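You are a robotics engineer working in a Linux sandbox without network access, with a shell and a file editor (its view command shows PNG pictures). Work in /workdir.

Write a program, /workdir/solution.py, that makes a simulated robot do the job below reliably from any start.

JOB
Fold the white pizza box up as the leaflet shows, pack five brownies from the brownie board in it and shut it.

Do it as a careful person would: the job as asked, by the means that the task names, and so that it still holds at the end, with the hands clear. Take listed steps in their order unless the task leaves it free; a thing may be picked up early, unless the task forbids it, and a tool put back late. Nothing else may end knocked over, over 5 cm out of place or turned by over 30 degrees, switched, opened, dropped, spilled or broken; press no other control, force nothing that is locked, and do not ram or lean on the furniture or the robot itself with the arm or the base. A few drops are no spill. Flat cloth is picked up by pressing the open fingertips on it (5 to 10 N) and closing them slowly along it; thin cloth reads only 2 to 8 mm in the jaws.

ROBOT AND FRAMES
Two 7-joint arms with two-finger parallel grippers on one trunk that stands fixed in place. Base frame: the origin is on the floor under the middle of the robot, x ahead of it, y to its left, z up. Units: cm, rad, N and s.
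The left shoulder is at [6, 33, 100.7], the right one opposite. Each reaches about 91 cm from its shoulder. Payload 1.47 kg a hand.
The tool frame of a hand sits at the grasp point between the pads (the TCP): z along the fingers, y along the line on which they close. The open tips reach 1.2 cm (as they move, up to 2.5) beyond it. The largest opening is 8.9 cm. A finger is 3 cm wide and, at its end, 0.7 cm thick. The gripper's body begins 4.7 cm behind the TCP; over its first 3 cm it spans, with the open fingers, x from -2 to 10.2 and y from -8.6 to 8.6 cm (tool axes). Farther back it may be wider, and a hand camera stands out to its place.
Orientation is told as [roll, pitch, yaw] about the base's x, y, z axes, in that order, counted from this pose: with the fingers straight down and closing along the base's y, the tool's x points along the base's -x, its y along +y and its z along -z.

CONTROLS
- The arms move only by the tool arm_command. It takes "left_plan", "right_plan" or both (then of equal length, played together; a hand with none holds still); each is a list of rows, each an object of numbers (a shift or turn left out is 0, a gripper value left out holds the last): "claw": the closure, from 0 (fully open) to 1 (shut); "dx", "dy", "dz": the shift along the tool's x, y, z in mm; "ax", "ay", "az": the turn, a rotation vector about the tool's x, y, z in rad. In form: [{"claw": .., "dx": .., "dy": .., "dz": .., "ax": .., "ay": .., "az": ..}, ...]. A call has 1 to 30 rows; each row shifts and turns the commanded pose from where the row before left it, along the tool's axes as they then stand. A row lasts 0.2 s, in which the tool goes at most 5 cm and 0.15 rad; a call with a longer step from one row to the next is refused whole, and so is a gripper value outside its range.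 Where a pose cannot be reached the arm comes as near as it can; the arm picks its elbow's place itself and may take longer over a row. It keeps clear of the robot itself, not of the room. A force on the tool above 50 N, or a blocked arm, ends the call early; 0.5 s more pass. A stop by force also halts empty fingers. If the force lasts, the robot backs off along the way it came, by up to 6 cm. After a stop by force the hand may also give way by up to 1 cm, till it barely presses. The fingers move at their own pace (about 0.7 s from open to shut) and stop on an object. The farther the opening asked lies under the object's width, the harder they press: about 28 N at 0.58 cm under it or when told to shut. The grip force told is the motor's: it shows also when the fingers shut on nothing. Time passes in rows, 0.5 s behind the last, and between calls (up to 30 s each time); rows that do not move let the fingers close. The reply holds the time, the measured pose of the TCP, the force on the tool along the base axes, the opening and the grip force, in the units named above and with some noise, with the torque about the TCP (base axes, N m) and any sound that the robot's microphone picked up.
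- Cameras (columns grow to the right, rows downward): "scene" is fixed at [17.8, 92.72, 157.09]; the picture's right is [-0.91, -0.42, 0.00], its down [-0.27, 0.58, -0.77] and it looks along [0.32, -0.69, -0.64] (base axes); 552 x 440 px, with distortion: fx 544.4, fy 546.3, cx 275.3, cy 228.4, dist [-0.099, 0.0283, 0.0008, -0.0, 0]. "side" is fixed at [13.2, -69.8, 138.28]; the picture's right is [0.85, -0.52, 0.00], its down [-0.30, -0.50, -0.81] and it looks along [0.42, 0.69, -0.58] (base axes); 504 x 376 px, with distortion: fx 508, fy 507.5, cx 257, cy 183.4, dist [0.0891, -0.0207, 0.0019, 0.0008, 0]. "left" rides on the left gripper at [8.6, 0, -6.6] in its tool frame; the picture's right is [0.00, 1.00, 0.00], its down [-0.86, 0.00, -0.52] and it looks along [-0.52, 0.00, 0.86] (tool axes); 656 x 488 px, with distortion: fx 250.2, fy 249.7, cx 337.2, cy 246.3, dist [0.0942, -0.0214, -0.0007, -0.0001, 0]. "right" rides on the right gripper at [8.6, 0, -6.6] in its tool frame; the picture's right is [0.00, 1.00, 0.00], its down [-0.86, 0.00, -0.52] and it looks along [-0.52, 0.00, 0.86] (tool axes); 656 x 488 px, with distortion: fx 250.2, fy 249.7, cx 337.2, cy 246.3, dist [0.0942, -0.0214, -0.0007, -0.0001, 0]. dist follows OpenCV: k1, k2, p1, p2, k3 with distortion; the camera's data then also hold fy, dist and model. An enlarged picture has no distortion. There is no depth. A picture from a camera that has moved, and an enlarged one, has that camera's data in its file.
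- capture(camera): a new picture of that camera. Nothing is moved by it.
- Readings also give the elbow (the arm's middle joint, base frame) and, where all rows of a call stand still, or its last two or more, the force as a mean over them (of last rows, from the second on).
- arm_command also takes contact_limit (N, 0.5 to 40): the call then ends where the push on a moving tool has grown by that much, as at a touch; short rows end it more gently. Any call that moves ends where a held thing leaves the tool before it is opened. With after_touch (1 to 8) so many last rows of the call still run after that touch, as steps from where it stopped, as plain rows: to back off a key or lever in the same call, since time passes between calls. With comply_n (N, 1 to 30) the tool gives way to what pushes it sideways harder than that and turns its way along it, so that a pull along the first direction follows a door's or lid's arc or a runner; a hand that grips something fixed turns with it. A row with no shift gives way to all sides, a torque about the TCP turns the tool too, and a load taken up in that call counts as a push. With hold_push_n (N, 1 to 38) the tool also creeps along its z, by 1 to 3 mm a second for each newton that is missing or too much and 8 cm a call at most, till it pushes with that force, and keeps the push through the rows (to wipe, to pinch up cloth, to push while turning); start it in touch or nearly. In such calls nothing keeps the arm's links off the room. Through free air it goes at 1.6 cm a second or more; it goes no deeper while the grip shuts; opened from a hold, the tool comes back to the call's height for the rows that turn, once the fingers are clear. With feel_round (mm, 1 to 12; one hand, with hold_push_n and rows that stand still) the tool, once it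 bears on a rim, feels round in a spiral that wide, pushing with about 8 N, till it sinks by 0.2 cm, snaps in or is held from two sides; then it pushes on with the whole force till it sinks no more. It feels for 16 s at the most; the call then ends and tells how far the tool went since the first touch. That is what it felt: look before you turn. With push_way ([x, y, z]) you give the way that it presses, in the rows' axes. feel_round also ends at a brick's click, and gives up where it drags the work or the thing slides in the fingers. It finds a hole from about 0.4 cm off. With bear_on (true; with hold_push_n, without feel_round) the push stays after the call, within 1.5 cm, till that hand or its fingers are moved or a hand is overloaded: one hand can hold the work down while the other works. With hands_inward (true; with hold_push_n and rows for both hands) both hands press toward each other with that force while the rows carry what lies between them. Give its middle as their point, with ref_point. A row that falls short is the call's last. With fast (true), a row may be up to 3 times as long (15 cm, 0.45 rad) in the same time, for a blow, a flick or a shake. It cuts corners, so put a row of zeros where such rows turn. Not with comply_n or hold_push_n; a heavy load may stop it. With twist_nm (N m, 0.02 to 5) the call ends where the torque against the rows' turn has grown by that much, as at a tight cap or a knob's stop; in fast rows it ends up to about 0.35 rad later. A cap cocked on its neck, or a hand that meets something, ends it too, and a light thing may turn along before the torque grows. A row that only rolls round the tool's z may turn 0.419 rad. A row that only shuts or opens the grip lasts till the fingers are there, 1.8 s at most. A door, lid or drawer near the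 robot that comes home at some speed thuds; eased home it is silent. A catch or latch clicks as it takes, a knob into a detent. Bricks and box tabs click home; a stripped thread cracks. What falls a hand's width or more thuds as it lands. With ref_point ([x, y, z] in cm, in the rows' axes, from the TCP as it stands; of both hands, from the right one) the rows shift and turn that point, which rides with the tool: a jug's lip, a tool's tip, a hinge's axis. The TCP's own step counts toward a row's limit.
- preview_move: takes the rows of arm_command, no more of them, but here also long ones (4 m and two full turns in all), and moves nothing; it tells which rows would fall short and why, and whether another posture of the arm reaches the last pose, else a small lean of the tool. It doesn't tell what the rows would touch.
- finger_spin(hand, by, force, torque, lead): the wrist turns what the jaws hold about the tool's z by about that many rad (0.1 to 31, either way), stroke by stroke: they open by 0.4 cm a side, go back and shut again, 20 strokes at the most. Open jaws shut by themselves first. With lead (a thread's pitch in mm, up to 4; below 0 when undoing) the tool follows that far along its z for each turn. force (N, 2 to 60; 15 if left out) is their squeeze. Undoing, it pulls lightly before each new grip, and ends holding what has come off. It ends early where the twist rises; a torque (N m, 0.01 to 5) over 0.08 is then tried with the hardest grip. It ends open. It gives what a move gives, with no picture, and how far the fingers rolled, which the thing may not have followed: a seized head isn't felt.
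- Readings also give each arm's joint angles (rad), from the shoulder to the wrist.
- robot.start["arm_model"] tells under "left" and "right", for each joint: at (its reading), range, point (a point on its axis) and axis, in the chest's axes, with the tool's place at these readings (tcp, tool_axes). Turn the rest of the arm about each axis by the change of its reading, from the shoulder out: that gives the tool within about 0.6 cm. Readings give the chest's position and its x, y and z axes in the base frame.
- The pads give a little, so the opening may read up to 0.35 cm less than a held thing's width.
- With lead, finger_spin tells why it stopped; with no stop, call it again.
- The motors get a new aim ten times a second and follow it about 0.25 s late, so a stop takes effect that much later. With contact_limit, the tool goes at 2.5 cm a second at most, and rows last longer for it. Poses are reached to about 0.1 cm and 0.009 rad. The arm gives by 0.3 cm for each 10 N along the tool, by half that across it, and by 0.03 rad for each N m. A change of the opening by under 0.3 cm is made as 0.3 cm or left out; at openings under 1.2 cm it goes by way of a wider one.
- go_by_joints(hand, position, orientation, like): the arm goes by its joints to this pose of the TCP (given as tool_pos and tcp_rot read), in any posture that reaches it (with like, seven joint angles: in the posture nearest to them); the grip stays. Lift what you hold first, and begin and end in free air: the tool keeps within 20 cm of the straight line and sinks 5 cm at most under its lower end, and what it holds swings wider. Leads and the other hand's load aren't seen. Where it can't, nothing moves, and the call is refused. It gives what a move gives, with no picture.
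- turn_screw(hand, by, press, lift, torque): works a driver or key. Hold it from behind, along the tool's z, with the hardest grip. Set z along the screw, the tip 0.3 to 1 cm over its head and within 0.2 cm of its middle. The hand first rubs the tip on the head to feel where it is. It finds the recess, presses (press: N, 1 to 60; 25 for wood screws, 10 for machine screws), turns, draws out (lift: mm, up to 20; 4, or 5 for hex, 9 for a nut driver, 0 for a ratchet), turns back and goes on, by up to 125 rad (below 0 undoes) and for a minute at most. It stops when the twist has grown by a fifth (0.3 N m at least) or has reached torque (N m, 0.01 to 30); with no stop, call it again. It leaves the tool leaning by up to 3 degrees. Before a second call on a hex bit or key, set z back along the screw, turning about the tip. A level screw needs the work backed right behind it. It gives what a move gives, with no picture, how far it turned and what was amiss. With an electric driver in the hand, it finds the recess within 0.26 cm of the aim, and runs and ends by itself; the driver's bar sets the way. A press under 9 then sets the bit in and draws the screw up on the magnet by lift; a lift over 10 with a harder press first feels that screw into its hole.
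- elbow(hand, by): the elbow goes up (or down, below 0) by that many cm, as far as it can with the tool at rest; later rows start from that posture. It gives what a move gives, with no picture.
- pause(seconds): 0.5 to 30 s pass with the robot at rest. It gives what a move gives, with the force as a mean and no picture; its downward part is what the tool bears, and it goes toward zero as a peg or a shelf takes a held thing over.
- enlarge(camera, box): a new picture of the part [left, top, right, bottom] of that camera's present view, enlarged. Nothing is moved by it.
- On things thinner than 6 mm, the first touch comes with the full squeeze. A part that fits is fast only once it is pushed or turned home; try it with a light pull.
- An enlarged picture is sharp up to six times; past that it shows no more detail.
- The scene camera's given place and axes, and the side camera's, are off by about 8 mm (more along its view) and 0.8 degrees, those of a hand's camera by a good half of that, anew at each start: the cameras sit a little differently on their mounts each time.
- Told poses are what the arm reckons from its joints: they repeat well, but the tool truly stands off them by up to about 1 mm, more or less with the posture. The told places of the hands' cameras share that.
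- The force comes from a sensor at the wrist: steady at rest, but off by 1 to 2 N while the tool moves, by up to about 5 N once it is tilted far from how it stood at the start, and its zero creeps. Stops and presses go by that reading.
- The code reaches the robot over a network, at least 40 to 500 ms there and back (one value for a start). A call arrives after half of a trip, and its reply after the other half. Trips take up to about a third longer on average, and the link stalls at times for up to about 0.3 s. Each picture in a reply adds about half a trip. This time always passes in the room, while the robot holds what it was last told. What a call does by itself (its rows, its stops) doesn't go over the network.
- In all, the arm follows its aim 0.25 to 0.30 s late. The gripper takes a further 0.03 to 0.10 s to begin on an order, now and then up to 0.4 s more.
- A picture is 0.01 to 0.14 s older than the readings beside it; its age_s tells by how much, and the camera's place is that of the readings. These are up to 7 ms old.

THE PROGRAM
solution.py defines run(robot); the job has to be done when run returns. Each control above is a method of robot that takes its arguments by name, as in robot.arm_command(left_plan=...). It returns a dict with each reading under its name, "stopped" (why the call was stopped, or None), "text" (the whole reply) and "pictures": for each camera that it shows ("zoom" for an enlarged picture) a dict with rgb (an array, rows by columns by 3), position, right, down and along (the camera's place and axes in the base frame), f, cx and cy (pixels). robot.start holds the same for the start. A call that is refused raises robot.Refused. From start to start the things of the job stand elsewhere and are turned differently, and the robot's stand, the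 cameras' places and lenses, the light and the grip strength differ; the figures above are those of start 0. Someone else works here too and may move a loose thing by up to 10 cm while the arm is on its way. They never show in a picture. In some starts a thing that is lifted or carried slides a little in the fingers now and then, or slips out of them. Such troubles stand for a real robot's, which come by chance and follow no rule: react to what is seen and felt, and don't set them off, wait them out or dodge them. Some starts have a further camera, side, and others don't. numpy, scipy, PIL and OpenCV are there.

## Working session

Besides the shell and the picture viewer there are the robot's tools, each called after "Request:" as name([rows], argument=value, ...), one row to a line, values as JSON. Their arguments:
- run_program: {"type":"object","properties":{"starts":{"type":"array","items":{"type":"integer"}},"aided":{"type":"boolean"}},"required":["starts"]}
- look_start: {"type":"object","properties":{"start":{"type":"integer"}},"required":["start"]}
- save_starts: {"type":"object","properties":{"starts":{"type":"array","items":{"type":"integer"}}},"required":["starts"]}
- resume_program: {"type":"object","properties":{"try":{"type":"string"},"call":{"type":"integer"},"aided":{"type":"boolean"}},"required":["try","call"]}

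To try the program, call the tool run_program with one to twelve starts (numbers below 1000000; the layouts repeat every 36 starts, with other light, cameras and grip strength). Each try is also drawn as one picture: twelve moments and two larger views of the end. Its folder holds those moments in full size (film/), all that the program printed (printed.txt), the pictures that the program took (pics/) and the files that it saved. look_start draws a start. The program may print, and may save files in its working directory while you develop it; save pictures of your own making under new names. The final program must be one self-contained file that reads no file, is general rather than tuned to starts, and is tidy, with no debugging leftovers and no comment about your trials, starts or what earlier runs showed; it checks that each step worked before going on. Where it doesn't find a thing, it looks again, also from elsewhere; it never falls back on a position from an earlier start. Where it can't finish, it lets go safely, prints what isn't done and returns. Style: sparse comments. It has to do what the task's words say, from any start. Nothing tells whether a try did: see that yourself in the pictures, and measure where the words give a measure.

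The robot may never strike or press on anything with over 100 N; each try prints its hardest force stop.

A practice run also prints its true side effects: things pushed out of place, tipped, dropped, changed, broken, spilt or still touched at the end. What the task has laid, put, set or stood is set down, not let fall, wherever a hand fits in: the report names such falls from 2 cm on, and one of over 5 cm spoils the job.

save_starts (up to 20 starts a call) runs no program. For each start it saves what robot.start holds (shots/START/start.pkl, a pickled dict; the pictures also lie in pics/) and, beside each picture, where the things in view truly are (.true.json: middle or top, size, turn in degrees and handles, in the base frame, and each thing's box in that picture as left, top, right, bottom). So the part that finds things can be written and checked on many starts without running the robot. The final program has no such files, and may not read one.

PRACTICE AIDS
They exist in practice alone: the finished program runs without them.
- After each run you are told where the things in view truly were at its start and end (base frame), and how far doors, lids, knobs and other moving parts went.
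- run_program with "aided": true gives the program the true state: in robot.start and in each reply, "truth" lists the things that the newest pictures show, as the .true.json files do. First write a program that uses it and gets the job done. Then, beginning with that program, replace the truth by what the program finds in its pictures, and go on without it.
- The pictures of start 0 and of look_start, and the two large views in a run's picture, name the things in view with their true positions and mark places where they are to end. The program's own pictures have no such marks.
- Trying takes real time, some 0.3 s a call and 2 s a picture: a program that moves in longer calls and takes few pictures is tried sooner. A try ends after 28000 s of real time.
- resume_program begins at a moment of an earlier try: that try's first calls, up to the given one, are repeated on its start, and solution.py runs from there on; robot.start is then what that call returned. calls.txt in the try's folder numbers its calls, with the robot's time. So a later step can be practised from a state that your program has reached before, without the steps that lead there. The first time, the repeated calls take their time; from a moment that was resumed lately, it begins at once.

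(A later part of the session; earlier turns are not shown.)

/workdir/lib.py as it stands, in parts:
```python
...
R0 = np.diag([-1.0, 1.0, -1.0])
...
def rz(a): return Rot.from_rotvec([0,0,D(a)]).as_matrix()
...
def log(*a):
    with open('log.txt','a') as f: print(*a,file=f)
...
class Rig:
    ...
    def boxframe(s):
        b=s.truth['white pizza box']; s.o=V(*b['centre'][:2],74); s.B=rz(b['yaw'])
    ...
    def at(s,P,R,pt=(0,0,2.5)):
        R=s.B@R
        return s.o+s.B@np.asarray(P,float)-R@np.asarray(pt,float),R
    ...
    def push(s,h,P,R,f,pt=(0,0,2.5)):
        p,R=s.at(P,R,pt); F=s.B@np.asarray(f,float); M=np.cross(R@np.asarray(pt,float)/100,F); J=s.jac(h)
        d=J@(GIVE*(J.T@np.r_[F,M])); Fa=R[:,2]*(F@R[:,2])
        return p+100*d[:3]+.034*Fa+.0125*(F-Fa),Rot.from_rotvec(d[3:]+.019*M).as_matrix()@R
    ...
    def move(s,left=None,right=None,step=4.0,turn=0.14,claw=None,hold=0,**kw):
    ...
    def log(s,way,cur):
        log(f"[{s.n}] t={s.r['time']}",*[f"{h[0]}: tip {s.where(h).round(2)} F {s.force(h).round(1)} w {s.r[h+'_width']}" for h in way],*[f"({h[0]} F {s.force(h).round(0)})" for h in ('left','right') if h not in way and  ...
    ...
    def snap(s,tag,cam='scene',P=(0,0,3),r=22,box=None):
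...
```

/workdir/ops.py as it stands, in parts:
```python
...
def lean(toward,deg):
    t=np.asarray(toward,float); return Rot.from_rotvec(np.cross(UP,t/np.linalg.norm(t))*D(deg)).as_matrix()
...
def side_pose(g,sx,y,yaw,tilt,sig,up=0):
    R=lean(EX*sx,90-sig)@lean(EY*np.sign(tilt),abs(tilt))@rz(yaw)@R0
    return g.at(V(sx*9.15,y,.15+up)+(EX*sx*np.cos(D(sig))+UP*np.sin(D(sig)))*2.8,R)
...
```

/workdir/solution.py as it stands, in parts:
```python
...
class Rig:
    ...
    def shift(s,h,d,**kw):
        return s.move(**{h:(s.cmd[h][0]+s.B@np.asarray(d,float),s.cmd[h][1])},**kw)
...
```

View /workdir/v/a.png

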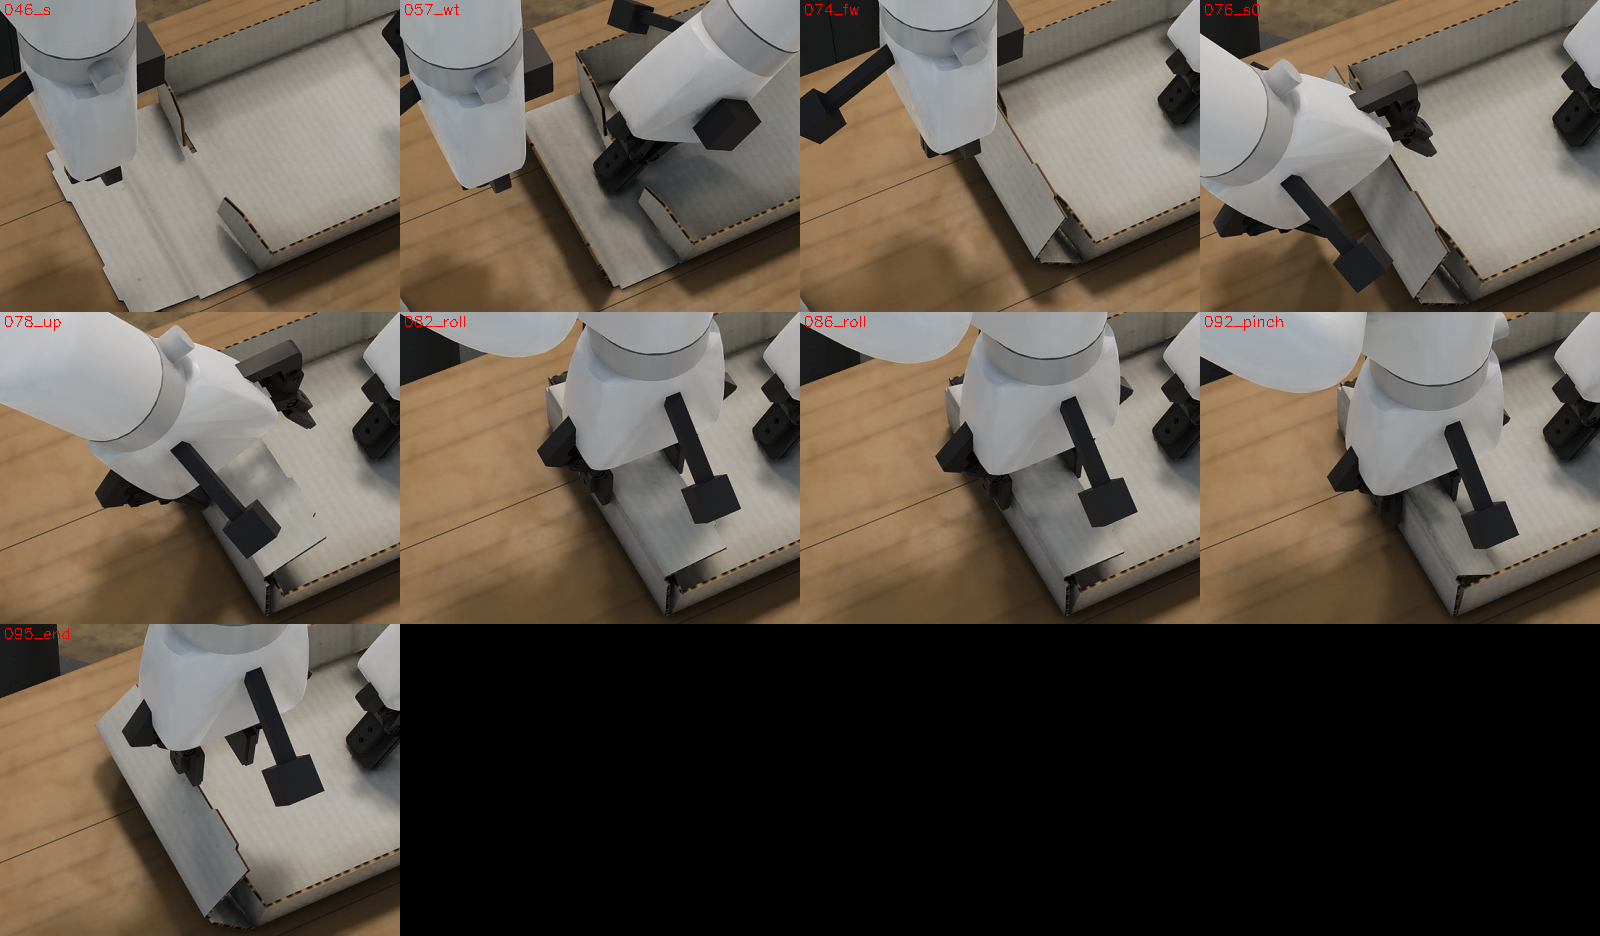

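```bash
cd /workdir && for r in 022 023 024 025 026 027 030 031 032; do d=$(ls -d runs/${r}*); echo "=== $d"; grep -E "wall top|wt=" $d/log.txt | sed -e "s/'//g; s/right front ear/rfe/; s/left front ear/lfe/; s/right side/rs/; s/left side/ls/; s/front wall/fw/; s/wall top/wt/; s/inner wall/iw/; s/right back ear: [-0-9.]*,//; s/left back ear: [-0-9.]*,//; s/err \[[^]]*\] [0-9.]*//; s/\[(\[.*//" | cut -c1-170 | awk 'NR<=14' ; done
```

```text
=== runs/022_start24
[50] SNAP f90 {  lfe: 84.4, rfe: 80.7, fw: 2.1, wt: -1.3, ls: 78.0, rs: 78.4} 
[52] SNAP roll {  lfe: 84.4, rfe: 80.7, fw: 2.1, wt: -1.3, ls: 78.0, rs: 78.4} 
[54] SNAP roll {lfe: 84.4, rfe: 80.7,   fw: 2.1, wt: -1.3, ls: 78.0, rs: 78.4} 
[56] SNAP roll {lfe: 84.4, rfe: 80.7,  fw: 2.1,  ls: 78.0, rs: 78.4, wt: -1.3} 
[58] SNAP roll {lfe: 84.4, rfe: 80.7, fw: 2.1,   ls: 78.0, rs: 78.4, wt: -1.3} 
[60] SNAP roll {fw: 2.1, lfe: 84.4, rfe: 80.7,  wt: -1.3,  ls: 78.0, rs: 78.4} 
[62] SNAP roll {fw: 2.1, lfe: 84.4, rfe: 80.7, wt: -1.3,   ls: 78.0, rs: 78.4} 
[64] SNAP roll {fw: 2.1, lfe: 84.4, rfe: 80.7, wt: -1.3,   iw: -0.9, ls: 78.0} 
[66] SNAP roll {fw: 2.1, lfe: 84.4, rfe: 80.7, wt: -1.3,   iw: -0.9, ls: 78.0} 
[68] SNAP end {fw: 2.1, lfe: 84.4, rfe: 80.7, wt: -1.3,   iw: -0.9, ls: 78.0} 
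=== runs/023_start24
[51] t=98.7 r: tip [ -0.13 -21.88   0.6 ] F [ 0.2 -6.6 -0.6] w 0.0  fw=3 iw=1 lbe=1 lfe=84 ls=78 rbe=-1 rs=78 wt=1
[52] t=99.6 r: tip [ -0.16 -21.79   1.15] F [-0.5 -6.4 -0.6] w 0.0  fw=4 iw=2 lbe=1 lfe=84 ls=78 rbe=-1 rs=78 wt=2
[53] SNAP c fw=4 iw=2 lbe=1 lfe=84 ls=78 rbe=-1 rs=78 wt=2 
[54] t=100.6 r: tip [ -0.16 -21.67   1.92] F [ 0.5 -4.8 -0.2] w 0.0  fw=7 iw=4 lbe=1 lfe=84 ls=78 rbe=-1 rs=78 wt=4
[55] t=101.5 r: tip [ -0.16 -21.43   2.81] F [ 1.  -4.9 -0.2] w 0.0  fw=9 iw=6 lbe=1 lfe=84 ls=78 rbe=-1 rs=78 wt=7
[56] SNAP c fw=9 iw=6 lbe=1 lfe=84 ls=78 rbe=-1 rs=78 wt=7 
[57] t=102.5 r: tip [ -0.18 -21.13   3.68] F [ 0.8 -3.4 -0.4] w 0.0  fw=13 iw=8 lbe=1 lfe=84 ls=78 rbe=-1 rs=78 wt=8
=== runs/024_start24
[52] t=104.2 r: tip [ -0.1  -19.81   4.11] F [-1.  -6.7  3.2] w 0.0  iw=34 lfe=84 ls=78 rfe=81 rs=78 wt=21
[54] t=108.5 r: tip [ -0.08 -22.59   3.38] F [ 0.   0.3 -0.4] w 0.0  iw=15 lfe=84 ls=78 rfe=81 rs=78 wt=6
[55] t=110.9 l: tip [-0.18  7.2   8.03] F [ 1.6  0.  -1.2] w 0.0  iw=15 lbe=1 ls=78 rbe=-1 rfe=81 rs=78 wt=6
[56] t=112.0 l: tip [-0.18  7.12  1.31] F [ 1.1 -0.1 -1. ] w 0.0  iw=15 lbe=1 ls=78 rbe=-1 rfe=81 rs=78 wt=6
[57] t=113.9 l: tip [-0.17  7.14  0.29] F [ 2.8 -0.2 22. ] w 0.0  iw=15 lbe=1 ls=78 rbe=-1 rfe=81 rs=78 wt=6
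[58] t=114.7 r: tip [ -0.06 -22.82   0.13] F [ 0.2  0.4 -0.3] w 0.0  iw=15 lbe=1 ls=78 rbe=-1 rfe=81 rs=78 wt=6
[59] t=117.0 r: tip [ -0.14 -19.41   4.44] F [ 0.2 -1.5 -0.9] w 0.0  fw=14 iw=27 lbe=1 lfe=84 rbe=-1 rfe=81 rs=78 wt=16
[60] t=118.4 r: tip [ -0.06 -15.42   7.75] F [-0.5 -1.8  0. ] w 0.0  fw=41 iw=30 lbe=1 lfe=84 rbe=-1 rfe=81 rs=78 wt=18
[61] t=119.9 r: tip [ -0.04 -11.16   8.89] F [ 0.7 -1.3  1.5] w 0.0  fw=71 iw=29 lbe=1 lfe=84 rbe=-1 rfe=84 rs=77 wt=18
[62] SNAP f90 fw=71 iw=29 lbe=1 lfe=84 rbe=-1 rfe=84 rs=77 wt=18 
[63] t=121.3 r: tip [-0.13 -9.1   8.84] F [-0.3 -1.1  0.4] w 0.0  fw=87 iw=25 lbe=1 lfe=89 rbe=-1 rfe=89 rs=77 wt=15
[64] t=122.6 r: tip [-0.03 -7.46  7.73] F [-0.7 -1.8  3. ] w 0.0  fw=94 iw=33 lbe=1 lfe=107 rbe=-1 rfe=105 rs=76 wt=22
[65] t=124.1 r: tip [ 0.3  -5.4   6.32] F [ -1.5 -10.5  14.8] w 0.0  fw=95 iw=46 lbe=1 lfe=118 rbe=-1 rfe=114 rs=77 wt=32
[66] t=125.5 r: tip [ 0.67 -4.69  6.11] F [-1.8 -1.6  4.9] w 0.0 stopped in row 3 (right hand): the force on the tool passed its limit  fw=95 iw=52 lbe=1 lfe=117 rbe=-1 r
=== runs/025_start24
[55] t=110.7 l: tip [-0.16  0.2  10.01] F [ 1.5  0.  -0.9] w 0.0  iw=15 lfe=84 ls=78 rfe=81 rs=78 wt=6
[56] t=114.4 l: tip [9.55 5.15 2.95] F [ 1.8 -0.1 -1.4] w 4.0  iw=15 lfe=84 rbe=-1 rfe=81 rs=78 wt=6
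[57] t=116.2 l: tip [9.47 5.16 2.9 ] F [ 1.5  0.3 -1.6] w 0.29  iw=15 lfe=84 rbe=-1 rfe=81 rs=80 wt=6
[58] t=118.7 r: tip [ -6.93 -22.86  -1.11] F [ 0.   0.3 -0.3] w 8.9  iw=15 lfe=84 rbe=-1 rfe=81 rs=80 wt=6
[59] t=124.9 r: tip [-7.92 -9.58  4.96] F [ 0.6 -0.8  3.4] w 8.9  fw=65 iw=33 lfe=84 ls=78 rbe=-1 rfe=83 rs=79 wt=21
[60] t=126.1 l: tip [9.28 5.37 3.04] F [ 4.3  2.1 -1.2] w 0.29 r: tip [-6.09 -9.46  4.78] F [-3.2 -0.9  2.2] w 8.93  bw=-1 fw=76 iw=28 lfe=87 ls=84 rbe=-1 rfe=89 rs=89 wt
[61] SNAP f90 bw=-1 fw=76 iw=27 lfe=87 ls=84 rbe=-1 rfe=89 rs=89 wt=17 
[62] t=127.6 r: tip [-6.06 -7.91  4.75] F [-2.  -1.1  1.8] w 8.93  bw=-1 fw=87 iw=25 lfe=89 ls=86 rbe=-1 rfe=89 rs=89 wt=16
[63] t=128.8 r: tip [-5.37 -6.68  4.29] F [-2.6 -2.3  3.3] w 8.9  fw=90 iw=34 lfe=91 ls=86 rbe=-1 rfe=90 rs=89 wt=26
[64] t=130.3 r: tip [-4.73 -5.07  3.34] F [-1.1 -2.1  3.8] w 8.93  fw=90 iw=34 lfe=91 ls=87 rbe=-1 rfe=90 rs=89 wt=56
[65] t=131.6 r: tip [-4.89 -4.    2.22] F [-1.7 -0.6  3.5] w 8.99  fw=90 iw=32 lfe=90 ls=90 rbe=-1 rfe=90 rs=89 wt=84
[66] SNAP roll fw=90 iw=32 lfe=90 ls=90 rbe=-1 rfe=90 rs=89 wt=84 
[67] t=133.2 r: tip [-4.91 -5.09  0.93] F [0.2 2.9 2.7] w 8.99  fw=90 iw=43 lfe=90 ls=90 rbe=-1 rfe=90 rs=90 wt=96
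[68] t=134.3 r: tip [-4.93 -6.09  0.38] F [-0.3  3.4  2. ] w 8.96  fw=90 iw=58 lfe=90 ls=90 rbe=-1 rfe=90 rs=90 wt=96
=== runs/026_start24
[66] t=135.0 r: tip [ -3.57 -10.09   1.78] F [-0.9  1.1  2. ] w 8.9  fw=87 iw=31 lfe=89 ls=89 rbe=-1 rfe=89 rs=89 wt=92
[67] SNAP swing fw=87 iw=31 lfe=89 ls=89 rbe=-1 rfe=89 rs=89 wt=92 
[68] t=136.5 r: tip [-3.57 -9.27  2.19] F [-0.1  2.4  1.4] w 6.56  fw=88 iw=36 lfe=90 ls=89 rbe=-1 rfe=89 rs=89 wt=93
[69] t=137.7 r: tip [-3.51 -8.91  2.  ] F [-0.4  1.5  3.1] w 4.51  fw=88 iw=45 lfe=90 ls=90 rbe=-1 rfe=90 rs=90 wt=95
[70] t=139.0 r: tip [-3.54 -8.76  1.72] F [-0.6  2.9  2.6] w 3.26  fw=88 iw=51 lfe=90 ls=90 rbe=-1 rfe=90 rs=90 wt=96
[71] t=140.3 r: tip [-3.55 -8.79  1.62] F [-1.   0.7  2.8] w 2.56  fw=89 iw=60 lfe=90 ls=90 rbe=-1 rfe=90 rs=90 wt=96
[72] t=141.7 l: tip [9.09 5.16 2.99] F [ 1.7 -0.1 -1.2] w 3.01  fw=89 iw=60 lfe=90 ls=90 rbe=-1 rfe=90 rs=90 wt=97
[73] t=143.2 r: tip [-3.55 -8.99  1.59] F [-0.4  0.9  1.8] w 2.27  fw=89 iw=64 lfe=90 ls=90 rbe=-1 rfe=90 rs=90 wt=96
[74] t=144.6 r: tip [-3.53 -9.22  1.59] F [0.  1.5 2.1] w 2.18  fw=89 iw=69 lfe=90 ls=90 rbe=-1 rfe=90 rs=90 wt=93
[75] t=146.1 r: tip [-3.53 -9.23  1.59] F [-0.2  1.6  4. ] w 2.18  fw=89 iw=69 lfe=90 ls=89 rbe=-1 rfe=90 rs=89 wt=92
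[76] SNAP end fw=89 iw=69 lfe=90 ls=89 rbe=-1 rfe=90 rs=89 wt=92 
[77] SNAP end fw=89 iw=70 lfe=90 ls=89 rbe=-1 rfe=90 rs=89 wt=92 
[78] t=148.8 r: tip [-3.51 -9.19  1.65] F [-0.5  1.   1.3] w 4.03  fw=88 iw=61 lfe=89 ls=89 rbe=-1 rfe=89 rs=89 wt=86
=== runs/027_start24
[66] t=133.2 l: tip [9.05 5.16 2.98] F [ 1.7  0.  -1.1] w 4.0  fw=90 iw=32 lfe=90 ls=90 rbe=-1 rfe=90 rs=89 wt=84
[67] t=134.4 l: tip [9.09 5.15 9.96] F [ 1.6  0.1 -1.5] w 4.0  fw=90 iw=32 lfe=90 ls=90 rbe=-1 rfe=90 rs=89 wt=84
[68] t=137.5 l: tip [-0.13  3.56  9.99] F [ 1.2 -0.1 -1.3] w 0.0  fw=90 iw=32 lbe=1 lfe=90 ls=89 rfe=90 rs=89 wt=86
[69] t=138.9 l: tip [-0.08  3.7   1.32] F [ 1.5  0.  -0.8] w 0.0  fw=90 iw=32 lbe=1 lfe=90 ls=89 rbe=-1 rs=89 wt=87
[70] t=140.9 l: tip [-0.16  3.66  0.28] F [ 2.  -5.3 32.3] w 0.0  fw=90 iw=32 lbe=1 lfe=90 ls=89 rbe=-1 rs=89 wt=87
[71] t=142.6 r: tip [-4.75 -5.7  -0.49] F [0.  2.8 3.4] w 8.99  fw=90 iw=60 lbe=1 lfe=90 ls=90 rfe=90 rs=90 wt=98
[72] t=143.5 r: tip [-4.87 -5.93 -0.24] F [-2.  10.3 -0.1] w 8.9  fw=89 iw=64 lbe=1 lfe=90 ls=90 rfe=90 rs=90 wt=96
[73] t=144.3 r: tip [-5.05 -6.06 -0.06] F [-3.2 16.6 -2.6] w 8.8  fw=89 iw=64 lbe=1 lfe=90 ls=90 rfe=90 rs=90 wt=96
[74] t=145.3 r: tip [-5.02 -6.05  0.18] F [-0.4  1.5  1.5] w 8.9 stopped in row 1 (left hand): the force on the tool passed its limit a fw=88 iw=58 lbe=1 lfe=90 ls=90 rbe
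[75] t=146.2 r: tip [-4.14 -8.53  0.43] F [-0.3  2.9  0.6] w 8.9  fw=89 iw=62 lbe=1 lfe=90 ls=90 rbe=-1 rfe=90 wt=94 stops so far: 1, the hardest at 50 N
[76] t=147.3 r: tip [-4.11 -8.92  0.56] F [-0.6  3.4  0.6] w 8.9  fw=89 iw=62 lbe=1 lfe=90 ls=90 rbe=-1 rfe=90 wt=94 stops so far: 1, the hardest at 50 N
[77] t=148.1 r: tip [-4.38 -8.29  0.3 ] F [0.1 2.2 0.7] w 8.9  fw=88 iw=57 lbe=1 lfe=90 ls=90 rbe=-1 rfe=90 wt=93 stops so far: 1, the hardest at 50 N
[78] SNAP end fw=88 iw=57 lbe=1 lfe=90 ls=90 rbe=-1 rs=90 wt=93 
[79] t=149.3 r: tip [-4.63 -5.74  0.11] F [-0.3  0.1 -0.3] w 8.9  fw=52 iw=33 lbe=1 lfe=85 ls=84 rbe=-1 rs=78 wt=54 stops so far: 1, the hardest at 50 N
=== runs/030_start24
[74] t=132.4 l: tip [-0.95  0.33  5.82] F [ 1.5 -0.1 -0.8] w 0.0  fw=45 iw=64 lfe=84 ls=77 rbe=-1 rfe=81 rs=76 wt=4
[75] t=133.6 l: tip [-0.2   6.2   6.96] F [ 1.4  0.  -1.1] w 0.0  fw=45 iw=64 lfe=84 ls=77 rbe=-1 rfe=81 rs=76 wt=4
[77] SNAP a fw=45 iw=64 lbe=1 ls=77 rbe=-1 rfe=81 rs=76 wt=4 
[78] t=135.0 l: tip [-0.16  6.13  1.34] F [ 1.3 -0.1 -1.1] w 0.0  fw=45 iw=64 lbe=1 ls=77 rbe=-1 rfe=81 rs=76 wt=4
[79] t=136.5 l: tip [-0.19  6.12  0.33] F [ 2.   0.9 11.4] w 0.0  fw=45 iw=64 lbe=1 ls=77 rbe=-1 rfe=81 rs=76 wt=4
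[80] t=140.4 r: tip [ -0.15 -12.77   8.82] F [-0.5 -1.  -0.1] w 8.9 stopped in row 16 (right hand): the arm was blocked (forearm on something outside); the commanded pose
[81] t=141.5 r: tip [  0.44 -12.37   8.3 ] F [-0.5 -1.1 -0.1] w 8.9 stopped in row 3 (right hand): the arm was blocked; the commanded pose is now the measured one fw=45 i
[82] SNAP up fw=45 iw=64 lbe=1 lfe=84 ls=77 rbe=-1 rfe=81 wt=4 
[83] t=143.2 r: tip [ 0.22 -7.96  6.16] F [ 1.4 -2.2  3.7] w 5.44  fw=78 iw=70 lbe=1 lfe=86 ls=77 rbe=-1 rfe=86 wt=6 the right forearm leant on something, up to 12 N hard
[84] t=144.5 r: tip [ 0.15 -7.33  5.51] F [-0.3 -0.2  6. ] w 5.18  fw=87 iw=79 lbe=1 lfe=89 ls=77 rbe=-1 rfe=94 wt=6 hardest press of base, trunk or arm so far: 40 N stop
[85] t=146.0 r: tip [ 0.18 -6.66  5.49] F [-2.2  5.5 19.6] w 4.83  fw=91 iw=84 lbe=1 lfe=95 ls=78 rbe=-1 rfe=100 wt=5 hardest press of base, trunk or arm so far: 40 N sto
[86] t=147.4 r: tip [ 0.17 -6.79  5.36] F [-3.9  3.4 26. ] w 4.45  fw=92 iw=87 lbe=1 lfe=95 ls=79 rbe=-1 rfe=101 wt=7 hardest press of base, trunk or arm so far: 40 N sto
[87] t=148.9 r: tip [ 0.19 -6.79  5.09] F [-4.   4.5 28. ] w 4.06  fw=91 iw=91 lbe=1 lfe=95 ls=80 rbe=-1 rfe=101 wt=7 hardest press of base, trunk or arm so far: 40 N sto
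[88] t=150.3 r: tip [ 0.2  -7.23  4.46] F [-2.5  1.6 21. ] w 3.55  fw=90 iw=102 lbe=1 lfe=91 ls=82 rbe=-1 rfe=95 wt=10 hardest press of base, trunk or arm so far: 40 N st
=== runs/031_start24
[74] t=132.6 l: tip [-0.96  0.31  7.87] F [ 1.5  0.  -1.1] w 0.0  fw=45 iw=64 lbe=1 lfe=84 ls=77 rfe=81 rs=76 wt=4
[76] SNAP a fw=45 iw=64 lbe=1 lfe=84 ls=77 rfe=81 rs=76 wt=4 
[77] t=136.4 l: tip [9.44 5.11 2.89] F [ 1.7 -0.1 -0.9] w 4.0  fw=45 iw=64 lfe=84 rbe=-1 rfe=81 rs=76 wt=4
[78] t=138.3 l: tip [9.39 5.13 2.89] F [1.3 0.6 0. ] w 0.29  fw=45 iw=64 lfe=84 rbe=-1 rfe=81 rs=80 wt=4
[79] t=143.1 r: tip [ -7.11 -16.49   1.56] F [ 0.2  0.3 -0.2] w 8.9  fw=45 iw=64 lfe=84 ls=77 rbe=-1 rfe=81 rs=80 wt=4
[80] t=144.9 r: tip [ -7.44 -10.22   2.51] F [ 0.9 -1.6  0.4] w 8.9  fw=83 iw=64 lfe=88 ls=77 rbe=-1 rfe=88 rs=79 wt=4
[81] t=146.0 l: tip [9.25 5.37 3.01] F [ 3.8  2.4 -1.4] w 0.29 r: tip [ -5.59 -10.04   2.58] F [-2.  -1.5  0.1] w 8.9  fw=87 iw=64 lfe=89 ls=84 rbe=-1 rfe=89 rs=90 wt=4
[82] t=147.1 r: tip [-5.52 -9.96  3.22] F [-1.2 -1.1 -0.3] w 8.9 (l F [ 3.  2. -1.])  fw=88 iw=64 lfe=90 ls=89 rbe=-1 rfe=90 rs=90 wt=4
[83] t=147.9 r: tip [-5.32 -9.57  3.24] F [-2.6 -4.6  0.1] w 8.9 (l F [ 4.  5. -1.])  fw=90 iw=64 lfe=90 ls=89 rbe=-1 rfe=90 rs=90 wt=5
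[84] t=149.0 r: tip [-4.92 -9.04  3.06] F [ -5.5 -14.3   1.4] w 8.96 (l F [ 6. 14. -0.])  fw=91 iw=64 lfe=108 ls=89 rbe=-1 rfe=107 rs=90 wt=10
[85] t=149.8 r: tip [-4.56 -8.57  3.09] F [ -7.  -21.1   4.6] w 8.99 (l F [ 9. 21. -1.])  fw=92 iw=64 lfe=116 ls=89 rbe=-1 rfe=115 rs=90 wt=15
[86] t=150.9 r: tip [-4.45 -7.87  3.17] F [-13.3 -29.3  16. ] w 8.99 (l F [14. 25. -1.])  fw=91 iw=64 lfe=116 ls=88 rbe=-1 rfe=115 rs=91 wt=17
[87] t=151.8 r: tip [-4.22 -7.2   3.32] F [-16.4 -34.3  26.8] w 8.99 (l F [18. 27. -1.])  fw=91 iw=64 lfe=117 ls=88 rbe=-1 rfe=116 rs=91 wt=19
[88] t=152.6 r: tip [-3.94 -7.28  3.31] F [ 1.2 -1.4 -0.7] w 8.9 (l F [4. 2. 0.]) stopped in row 1 (right hand): the force on the tool passed its limit at 59 N (the readi
=== runs/032_start24
[74] t=132.6 l: tip [-0.96  0.31  7.87] F [ 1.5  0.  -1.1] w 0.0  fw=45 iw=64 lbe=1 lfe=84 ls=77 rfe=81 rs=76 wt=4
[76] SNAP a fw=45 iw=64 lbe=1 lfe=84 ls=77 rfe=81 rs=76 wt=4 
[77] t=136.4 l: tip [9.44 5.11 2.89] F [ 1.7 -0.1 -0.9] w 4.0  fw=45 iw=64 lfe=84 rbe=-1 rfe=81 rs=76 wt=4
[78] t=138.3 l: tip [9.39 5.13 2.89] F [1.3 0.6 0. ] w 0.29  fw=45 iw=64 lfe=84 rbe=-1 rfe=81 rs=80 wt=4
[79] t=143.1 r: tip [ -7.11 -16.49   1.56] F [ 0.2  0.3 -0.2] w 8.9  fw=45 iw=64 lfe=84 ls=77 rbe=-1 rfe=81 rs=80 wt=4
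[80] t=144.9 r: tip [ -7.44 -10.22   2.51] F [ 0.9 -1.6  0.4] w 8.9  fw=83 iw=64 lfe=88 ls=77 rbe=-1 rfe=88 rs=79 wt=4
[81] t=146.0 l: tip [9.25 5.37 3.01] F [ 3.8  2.4 -1.4] w 0.29 r: tip [ -5.59 -10.04   2.58] F [-2.  -1.5  0.1] w 8.9  fw=87 iw=64 lfe=89 ls=84 rbe=-1 rfe=89 rs=90 wt=4
[82] t=147.1 r: tip [-5.59 -9.97  3.58] F [-1.  -0.8  0.6] w 8.9  fw=80 iw=64 lfe=89 ls=89 rbe=-1 rfe=89 rs=90 wt=4
[83] t=148.1 r: tip [-5.15 -8.52  3.74] F [-1.9 -1.2  1.3] w 8.93 (l F [ 4.  2. -1.])  fw=88 iw=68 lfe=90 ls=90 rbe=-1 rfe=90 rs=90 wt=5
[84] t=149.2 r: tip [-4.9  -7.34  3.66] F [-1.5 -1.   1.2] w 8.9 (l F [ 3.  2. -2.])  fw=90 iw=77 lfe=90 ls=90 rbe=-1 rfe=90 rs=90 wt=6
[85] t=150.2 r: tip [-4.64 -6.99  3.43] F [-1.4 -0.6  3.2] w 8.93 (l F [ 4.  1. -1.])  fw=90 iw=84 lfe=90 ls=89 rbe=-1 rfe=90 rs=90 wt=7
[86] t=151.3 r: tip [-4.7  -5.97  3.15] F [-1.5 -0.5  4.4] w 8.93 (l F [ 3.  2. -1.])  fw=90 iw=95 lfe=90 ls=89 rbe=-1 rfe=90 rs=90 wt=10
[87] t=152.2 r: tip [-4.76 -5.33  2.68] F [-1.8 -0.6  3.4] w 8.96 (l F [ 4.  1. -1.])  fw=90 iw=107 lfe=90 ls=90 rbe=-1 rfe=90 rs=90 wt=11
[88] t=153.1 r: tip [-4.9  -5.    2.13] F [-1.1  1.3  2.2] w 8.96  fw=85 iw=119 lfe=89 ls=90 rbe=-1 rfe=89 rs=90 wt=12
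```

```bash
cd /workdir && (tail -n +14 runs/032*/log.txt | head -8; echo; cat runs/033*/log.txt; echo; cat runs/034*/log.txt) | cut -c1-200; awk '/^def run\(robot\)/{p=1} p' runs/032*/solution.py;  tail -3 runs/033*/calls.txt | cut -c1-100; head -c 600 runs/033*/printed.txt
```

```text
[88] t=153.1 r: tip [-4.9  -5.    2.13] F [-1.1  1.3  2.2] w 8.96  fw=85 iw=119 lfe=89 ls=90 rbe=-1 rfe=89 rs=90 wt=12
[89] t=154.2 r: tip [-4.89 -5.23  1.21] F [-0.7  2.1  3.1] w 8.96  fw=88 iw=129 lfe=90 ls=91 rbe=-1 rfe=90 rs=90 wt=12
[90] t=155.1 r: tip [-4.9  -5.78  0.52] F [-0.4  2.5  3.2] w 8.96  fw=90 iw=138 lfe=90 ls=90 rbe=-1 rfe=90 rs=90 wt=12
[91] t=155.9 r: tip [-4.84 -6.18  0.4 ] F [0.2 5.4 3.9] w 8.96 (l F [ 2. -4. -1.])  fw=90 iw=138 lfe=90 ls=90 rbe=-1 rfe=90 rs=90 wt=16
[92] t=156.8 r: tip [-4.86 -6.5   0.34] F [0.7 7.2 3.8] w 8.93 (l F [ 1. -5. -1.])  fw=91 iw=137 lfe=90 ls=90 rbe=-1 rfe=90 rs=90 wt=18
[93] t=157.6 r: tip [-4.92 -6.77  0.31] F [0.1 8.3 3.1] w 8.93 (l F [ 1. -7. -1.])  fw=91 iw=136 lfe=90 ls=90 rbe=-1 rfe=90 rs=90 wt=20
[94] t=158.5 r: tip [-4.91 -7.07  0.31] F [1.  9.4 1.3] w 8.9 (l F [ 1. -8. -1.])  fw=91 iw=136 lfe=90 ls=90 rbe=-1 rfe=90 rs=90 wt=22
[95] SNAP pull fw=91 iw=136 lfe=90 ls=90 rbe=-1 rfe=90 rs=90 wt=22 [([50.8, 9.0, 74.2], 2.0, 0)]

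[91] t=158.3 r: tip [ -0.77 -11.69   0.29] F [-2.1  3.4 -0.4] w 8.9 (l F [ 4. -3. -1.])  fw=90 iw=137 lfe=90 ls=89 rbe=-1 rfe=90 rs=90 wt=10
[92] t=159.6 r: tip [ -0.77 -10.48   1.11] F [-2.   3.4 -0.6] w 6.56 (l F [ 4. -3. -1.])  fw=90 iw=136 lfe=90 ls=89 rbe=-1 rfe=90 rs=90 wt=11
[93] t=160.8 r: tip [-0.75 -9.5   1.42] F [-1.7  2.9 -0.2] w 4.51 (l F [ 3. -3. -1.])  fw=90 iw=137 lfe=90 ls=89 rbe=-1 rfe=90 rs=90 wt=11
[94] t=162.1 r: tip [-0.74 -8.89  1.46] F [-1.6  2.6  0.3] w 3.26 (l F [ 3. -2. -1.])  fw=90 iw=138 lfe=90 ls=89 rbe=-1 rfe=90 rs=90 wt=11
[95] t=163.4 r: tip [-0.72 -8.65  1.4 ] F [-2.6  1.3  1.5] w 2.85 (l F [ 4. -1. -1.])  fw=90 iw=138 lfe=90 ls=90 rbe=-1 rfe=90 rs=90 wt=13
[96] t=164.6 l: tip [9.07 5.16 2.92] F [ 1.6  0.2 -1.3] w 3.01  fw=90 iw=138 lfe=90 ls=90 rbe=-1 rfe=90 rs=90 wt=13
[97] t=167.5 r: tip [-0.57 -8.97  1.48] F [ 0.   0.4 -0.1] w 2.27  fw=90 iw=135 lfe=90 ls=90 rbe=-1 rfe=90 rs=90 wt=23
10.2
[98] t=168.9 r: tip [-0.61 -9.37  1.42] F [ 0.   0.5 -0.1] w 1.82  bw=-1 fw=91 iw=132 lfe=90 ls=90 rbe=-1 rfe=90 rs=90 wt=32
16.9
[99] SNAP pinch fw=91 iw=132 lfe=90 ls=90 rbe=-1 rfe=90 rs=90 wt=33 [([51.4, 9.4, 74.2], 0.0, 0)]
[100] SNAP pinch fw=91 iw=131 lfe=90 ls=90 rbe=-1 rfe=90 rs=90 wt=34 [([51.4, 9.5, 74.2], 0.0, 0)]
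[101] t=170.9 r: tip [-0.51 -9.35  1.36] F [-0.4 -0.3  2.9] w 1.34  bw=-1 fw=91 iw=128 lfe=90 ls=90 rbe=-1 rfe=90 rs=90 wt=44
[102] t=172.0 r: tip [-0.47 -9.39  1.23] F [-1.9 -2.6  9.6] w 1.09  fw=91 iw=124 lfe=90 ls=90 rbe=-1 rfe=90 rs=91 wt=52
[103] t=173.6 r: tip [-0.4  -9.37  1.17] F [-3.8 -4.  13.7] w 0.93  fw=90 iw=121 lfe=90 ls=91 rbe=-1 rfe=90 rs=91 wt=58
[104] SNAP down fw=90 iw=121 lfe=90 ls=91 rbe=-1 rfe=90 rs=91 wt=58 [([51.6, 9.9, 74.2], 0.0, 0)]
[105] t=175.2 r: tip [-0.64 -9.4   0.54] F [ 0.   0.4 -0.2] w 3.07  fw=88 iw=113 lfe=90 ls=88 rbe=-1 rfe=90 rs=88 wt=39
[106] SNAP end fw=88 iw=113 lfe=90 ls=88 rbe=-1 rfe=90 rs=88 wt=38 [([51.6, 8.9, 74.2], 0.0, 0)]

[104] t=174.8 l: tip [ 9.03  5.21 11.95] F [ 1.6  0.2 -0.9] w 3.01 (r F [-2. -3. 14.])  fw=90 iw=121 lbe=1 ls=91 rbe=-1 rfe=90 rs=91 wt=59
[106] SNAP a fw=90 iw=121 lbe=1 ls=91 rbe=-1 rfe=90 rs=91 wt=59 [([51.7, 9.9, 74.2], 0.0, 0)]
[107] t=181.4 l: tip [-6.74 -9.01  7.16] F [ 0.   2.6 -0.5] w 0.0 (r F [-2. -3. 13.])  fw=90 iw=120 lbe=1 ls=91 rbe=-1 rfe=90 rs=91 wt=60
[108] t=182.7 l: tip [-6.76 -9.1   5.72] F [-0.2  1.1  1.3] w 0.0 (r F [-0. -3. 12.])  fw=90 iw=120 lbe=1 ls=91 rbe=-1 rfe=90 rs=91 wt=60
[109] t=183.6 l: tip [-6.79 -9.1   5.67] F [-1.1  1.7  7.7] w 0.0 (r F [ 0. -3. 12.])  fw=90 iw=120 lbe=1 ls=91 rbe=-1 rfe=90 rs=91 wt=60
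[110] t=184.4 l: tip [-6.76 -9.06  5.6 ] F [-2.1  1.6 17.3] w 0.0 (r F [ 1. -3. 12.])  fw=90 iw=119 lbe=1 ls=91 rbe=-1 rfe=90 rs=91 wt=60
[111] t=185.3 l: tip [-6.77 -9.08  5.58] F [-1.7  2.6 29.9] w 0.0 (r F [-1. -3. 12.])  fw=90 iw=119 lbe=1 ls=91 rbe=-1 rfe=90 rs=91 wt=61
[112] t=186.2 l: tip [-6.76 -9.07  5.49] F [-2.4  3.2 36.6] w 0.0 (r F [ 3. -1.  8.])  fw=90 iw=113 lbe=1 ls=91 rbe=-1 rfe=90 rs=91 wt=67
[113] t=187.0 l: tip [-6.75 -9.02  5.34] F [-2.1  4.  41.8] w 0.0 (r F [ 2. -2.  7.])  fw=90 iw=99 lbe=1 ls=91 rbe=-1 rfe=90 rs=91 wt=82 heard: click, click
[114] SNAP press fw=90 iw=99 lbe=1 ls=91 rbe=-1 rfe=90 rs=91 wt=82 [([51.7, 9.9, 74.2], 0.0, 0)]
[115] t=188.3 l: tip [-6.77 -8.3   8.41] F [ 0.7  0.3 -2.3] w 0.0 (r F [ 2. -2.  7.])  fw=90 iw=99 lbe=1 ls=91 rbe=-1 rfe=90 rs=91 wt=82
[116] t=190.5 r: tip [-1.07 -9.4   0.92] F [0.3 0.1 0.4] w 3.04  fw=90 iw=99 lbe=1 ls=91 rbe=-1 rfe=90 rs=91 wt=80
[117] SNAP end fw=90 iw=99 lbe=1 ls=91 rbe=-1 rfe=90 rs=91 wt=80 [([51.8, 9.8, 74.2], 0.0, 0)]
[118] t=191.7 r: tip [-1.42 -9.39  8.35] F [-0.1 -0.2  0.1] w 3.04  fw=90 iw=99 lbe=1 ls=91 rbe=-1 rfe=90 rs=91 wt=80
[119] SNAP end fw=90 iw=99 lbe=1 ls=91 rbe=-1 rfe=90 rs=91 wt=80 [([51.8, 9.8, 74.2], 0.0, 0)]
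def run(robot):
    np.set_printoptions(suppress=True,linewidth=200)
    g=Rig(robot)
    g.shift('left',(0,1,9)); g.snap('a',P=(0,-10,5),r=14); g.boxframe()
    a=pinch_side(g,'left',1,5,90,35,80)
    swipe(g,a)
    g.snap('pull',cam='left'); g.snap('pull',cam='right')
    g.shift('right',(0,0,-.4),step=.2); g.shift('right',(0,0,-.4),step=.2)
    g.snap('down',cam='left')
104 173.7 s capture
105 175.2 s arm_command
106 175.3 s capture
```

```bash
cd /workdir; cat > e.py <<'E'
def run(robot):
    np.set_printoptions(suppress=True,linewidth=200)
    g=Rig(robot); a=(g,1,5,90,35)
    g.move(left=side_pose(*a,89,9)); g.snap('a',P=(0,-10,5),r=14); g.boxframe()
    RL=lean((-.5,1,0),35)@rz(270)@R0
    g.move(left=[(*g.at((-6,4,13),rz(200)@R0),0),g.at((-6.5,-3,10),RL),g.at((-6.5,-9.4,7.2),RL)])
    g.move(right=(*g.cmd['right'],1.05),hold=3); log(g.r['right_grip_force'])
    for z,f in((6.1,3),(6.0,8),(5.9,13),(5.8,18),(5.7,23),(5.6,27),(5.5,31),(5.5,35),(5.4,40)):
        g.move(left=g.push('left',(-6.5,-9.4,z),RL,(0,0,-f)),step=.6); log(g.r['right_grip_force'],g.r['right_width'])
        if 'click' in g.r['text']: break
    g.snap('press',cam='right')
    g.move(left=g.at((-6.5,-8.5,8.5),RL))
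    g.move(right=(*g.cmd['right'],3),hold=3)
    g.snap('end',cam='right')
E
./B 033 98
```

```text
Tue Dec 29 04:10:48 2026
```

Request:
resume_program(try="033_start24", call=98, aided=true)

```text
start 24: the program ran to its end; ended at 191 s after 18 calls; force stops 0; side effects: none; picture: runs/054_start24/film.png
truly, at the start (base frame, cm): white pizza box middle [52.1, 10.0, 74.1], turned 0.0 degrees; brownie middle [64.8, -31.1, 75.9], turned 97.0 degrees; white pizza box inside top [52.1, 10.1, 74.3], turned 0.0 degrees; brownie middle [63.6, -23.8, 75.9], turned 105.0 degrees; brownie middle [56.5, -32.5, 75.9], turned 96.0 degrees; brownie middle [47.5, -30.3, 75.9], turned 100.0 degrees; brownie middle [55.2, -25.2, 75.9], turned 102.0 degrees; white pizza box left side middle [40.4, 9.9, 74.1], turned to 0.0 degrees (shut 90.0, open 0.0); white pizza box left back ear middle [40.4, 22.1, 74.1], turned to 0.0 degrees (shut 90.0, open 0.0); white pizza box left front ear middle [40.5, -2.3, 74.1], turned to -0.0 degrees (shut 90.0, open 0.0); white pizza box back wall middle [52.1, 22.2, 74.1], turned to -0.0 degrees (shut 90.0, open 0.0); white pizza box front wall middle [52.2, -2.3, 74.1], turned to -0.0 degrees (shut 90.0, open 0.0); white pizza box wall top middle [52.2, -5.1, 74.1], turned to -0.0 degrees (shut 90.0, open 0.0); white pizza box right side middle [63.8, 10.0, 74.1], turned to 0.0 degrees (shut 90.0, open 0.0); white pizza box inner wall middle [52.2, -8.0, 74.1], turned to 0.0 degrees (shut 90.0, open 0.0); white pizza box right back ear middle [63.8, 22.2, 74.1], turned to 0.0 degrees (shut 90.0, open 0.0)
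truly, at the end (base frame, cm): white pizza box middle [51.6, 9.8, 74.2], turned 0.0 degrees; brownie middle [64.8, -31.1, 75.9], turned 97.0 degrees; white pizza box inside top [51.6, 10.0, 74.3], turned 0.0 degrees; brownie middle [63.6, -23.8, 75.9], turned 105.0 degrees; brownie middle [56.5, -32.5, 75.9], turned 96.0 degrees; brownie middle [47.5, -30.3, 75.9], turned 100.0 degrees; brownie middle [55.2, -25.2, 75.9], turned 102.0 degrees; white pizza box inner wall middle [51.6, 0.8, 76.7], turned to 87.0 degrees (shut 90.0, open 0.0); white pizza box front wall middle [51.6, 0.1, 76.7], turned to 89.5 degrees (shut 90.0, open 0.0); white pizza box wall top middle [51.6, 0.4, 79.2], turned to 92.2 degrees (shut 90.0, open 0.0); white pizza box left front ear middle [45.4, 0.4, 76.7], turned to 89.6 degrees (shut 90.0, open 0.0); white pizza box right front ear middle [57.8, 0.5, 76.7], turned to 89.6 degrees (shut 90.0, open 0.0); white pizza box left side middle [42.4, 9.8, 76.7], turned to 89.6 degrees (shut 90.0, open 0.0); white pizza box right side middle [60.8, 9.8, 76.7], turned to 89.6 degrees (shut 90.0, open 0.0); white pizza box left back ear middle [42.4, 22.0, 76.7], turned to 0.7 degrees (shut 90.0, open 0.0); white pizza box back wall middle [51.6, 22.0, 74.2], turned to -0.0 degrees (shut 90.0, open 0.0)
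truly, parts that move: white pizza box left side turns from 90 (shut) to 0 (open) degrees: 0 at the start, 0 to 134.3 on the way, 89.6 at the end; white pizza box left back ear turns from 90 (shut) to 0 (open) degrees: 0 at the start, -0.3 to 1 on the way, 0.7 at the end; white pizza box left front ear turns from 90 (shut) to 0 (open) degrees: -0 at the start, -0.4 to 146.6 on the way, 89.6 at the end; white pizza box back wall turns from 90 (shut) to 0 (open) degrees: -0 at the start, -0.8 to 0.1 on the way, -0 at the end; white pizza box front wall turns from 90 (shut) to 0 (open) degrees: -0 at the start, -0 to 90.9 on the way, 89.5 at the end; white pizza box wall top turns from 90 (shut) to 0 (open) degrees: -0 at the start, -0 to 92.2 on the way, 92.2 at the end; white pizza box right side turns from 90 (shut) to 0 (open) degrees: 0 at the start, 0 to 135.2 on the way, 89.6 at the end; white pizza box inner wall turns from 90 (shut) to 0 (open) degrees: 0 at the start, -0.1 to 138.4 on the way, 87 at the end
```

```bash
cd /workdir && ./L | cut -c1-200
```

```text
[99] t=170.8 l: tip [ 9.06  5.14 11.94] F [ 1.7  0.1 -1.3] w 3.01  bw=-1 fw=91 iw=128 lfe=90 ls=90 rbe=-1 rfe=90 rs=90 wt=43
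[101] SNAP a bw=-1 fw=91 iw=128 lfe=90 ls=90 rbe=-1 rfe=90 rs=90 wt=45 [([51.4, 9.7, 74.2], 0.0, 0)]
[102] t=177.4 l: tip [-6.72 -9.18  7.18] F [-0.6  2.   0.1] w 0.0  fw=90 iw=121 lbe=1 lfe=90 ls=91 rfe=90 rs=91 wt=58
[103] t=178.8 r: tip [-1.01 -9.22  1.4 ] F [ 2.3 -0.6  0. ] w 1.34  fw=90 iw=124 lbe=1 lfe=90 ls=89 rfe=90 rs=89 wt=49
7.4
[104] t=180.3 l: tip [-6.7  -9.17  6.04] F [-1.   2.1  0.7] w 0.0  fw=90 iw=123 lbe=1 lfe=90 ls=89 rfe=90 rs=89 wt=52
10.2 1.15
[105] t=181.2 l: tip [-6.76 -9.17  5.83] F [-0.8  1.9  4. ] w 0.0  fw=90 iw=122 lbe=1 lfe=90 ls=89 rfe=90 rs=89 wt=52
4.3 1.25
[106] t=182.0 l: tip [-6.77 -9.19  5.75] F [-0.9  1.9 10.6] w 0.0  fw=90 iw=122 lbe=1 lfe=90 ls=89 rfe=90 rs=89 wt=53
4.2 1.25
[107] t=182.9 l: tip [-6.77 -9.18  5.71] F [-2.   1.6 15.9] w 0.0 (r F [ 3. -2. -0.])  fw=90 iw=121 lbe=1 lfe=90 ls=89 rfe=90 rs=89 wt=55
2.5 1.15
[108] t=183.8 l: tip [-6.74 -9.18  5.63] F [-3.   3.2 24.8] w 0.0 (r F [ 3. -2.  0.])  fw=90 iw=114 lbe=1 lfe=90 ls=88 rfe=90 rs=88 wt=63
2.3 1.12
[109] t=184.6 l: tip [-6.75 -9.15  5.56] F [-2.2  3.  29.4] w 0.0  fw=90 iw=108 lbe=1 lfe=90 ls=88 rfe=90 rs=88 wt=70
1.6 1.12
[110] t=185.5 l: tip [-6.75 -9.16  5.55] F [-4.9  5.3 39.3] w 0.0 (r F [ 3. -2. -0.])  fw=90 iw=108 lbe=1 lfe=90 ls=88 rfe=90 rs=88 wt=70
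1.2 1.12
[111] t=186.8 l: tip [-6.74 -9.15  5.55] F [-5.7  5.  39.3] w 0.0 (r F [ 4. -2. -0.])  fw=90 iw=108 lbe=1 lfe=90 ls=88 rfe=90 rs=88 wt=70
2.8 1.09
[112] t=188.1 l: tip [-6.59 -9.03  5.44] F [0.3 1.5 1.6] w 0.0 stopped in row 1 (right hand): the held thing left the tool; the commanded pose is now the measured one fw=90 iw=87 lbe=1 lfe=90 ls=90 rf
0.0 1.09
[113] SNAP press fw=90 iw=87 lbe=1 lfe=90 ls=90 rfe=90 rs=90 wt=92 [([51.6, 9.7, 74.2], 0.0, 0)]
[114] t=189.2 l: tip [-6.52 -8.51  8.3 ] F [ 1.9 -0.2 -1. ] w 0.0  fw=90 iw=87 lbe=1 lfe=90 ls=90 rfe=90 rs=90 wt=92
[115] t=190.9 r: tip [-1.11 -9.25  1.31] F [ 0.1  0.  -0.1] w 2.94  fw=90 iw=87 lbe=1 lfe=90 ls=90 rfe=90 rs=90 wt=92
[116] SNAP end fw=90 iw=87 lbe=1 lfe=90 ls=90 rfe=90 rs=90 wt=92 [([51.6, 9.8, 74.2], 0.0, 0)]
```

```bash
cd /workdir && awk '/^def run\(robot\)/{p=1} p' runs/025*/solution.py; awk '/^def run\(robot\)/{p=1} p' runs/026*/solution.py; cat > e.py <<'E'
def run(robot):
    np.set_printoptions(suppress=True,linewidth=200)
    g=Rig(robot); h='right'
    g.shift(h,(0,.3,-1.05),step=.4)
    g.move(right=(*g.cmd[h],0),hold=3); log(g.r['right_grip_force'])
    for i in range(3):
        g.move(right=g.cmd[h],hold=6); log(g.r['right_grip_force'])
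    g.shift(h,(0,-.7,0),step=.3)
    for dz in(.3,.3,-.3,-.3,-.3):
        g.shift(h,(0,0,dz),step=.15); log(g.r['right_grip_force'])
    g.snap('end',cam='left')
E
./B 026 72
```

```text
def run(robot):
    np.set_printoptions(suppress=True,linewidth=200)
    g=Rig(robot)
    LH=lean((0,1,0),30)@rz(0)@R0
    g.move(left=[g.at((0,-12.8,8),LH),g.at((0,0,10),LH)]); g.boxframe()
    a=pinch_side(g,'left',1,5,90,35,80)
    roll_front(g,a)
    g.snap('end'); g.snap('end',cam='right')
def run(robot):
    np.set_printoptions(suppress=True,linewidth=200)
    g=Rig(robot); a=(g,1,5,90,35)
    def S(psi,x,y,z):
        R=rz(90+psi)@R0; k=np.sign((rz(90)@R0)[0,1])
        c=[R@V(i*1.45,k*j,1.2) for i in(-1,1) for j in(4.45,5.1)]; m=R@V(0,k*4.7,1.2)
        return g.at((x-m[0],y-min(p[1] for p in c),z+1.2),R,(0,0,0))
    g.move(right=[S(0,-3.5,-5.6,3.1)]+[S(p,-3.5,-5.6,3.1) for p in(15,30,45,60,75,90)],step=2)
    g.snap('swing',cam='right')
    R=rz(180)@R0
    def Pn(w,yin,z): return (*g.at((-3.5,yin-w/2,z),R,(0,0,tip_z(w))),w)
    for w,y,z in((6.5,-6.,2.6),(4.5,-6.6,2.0),(3.2,-7.2,1.6),(2.4,-7.45,1.5)):
        g.move(right=Pn(w,y,z),hold=2)
    g.move(left=(*side_pose(*a,89),3),hold=2)
    for w,y,z in((1.8,-8.,1.5),(1.2,-8.6,1.5),(0,-9.3,1.5)):
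        g.move(right=Pn(w,y,z),hold=3); log(g.r['right_grip_force'])
    g.snap('end',cam='left'); g.snap('end',cam='right')
    g.move(right=Pn(4,-7.3,1.5),hold=3)
Tue Dec 29 04:16:00 2026
```

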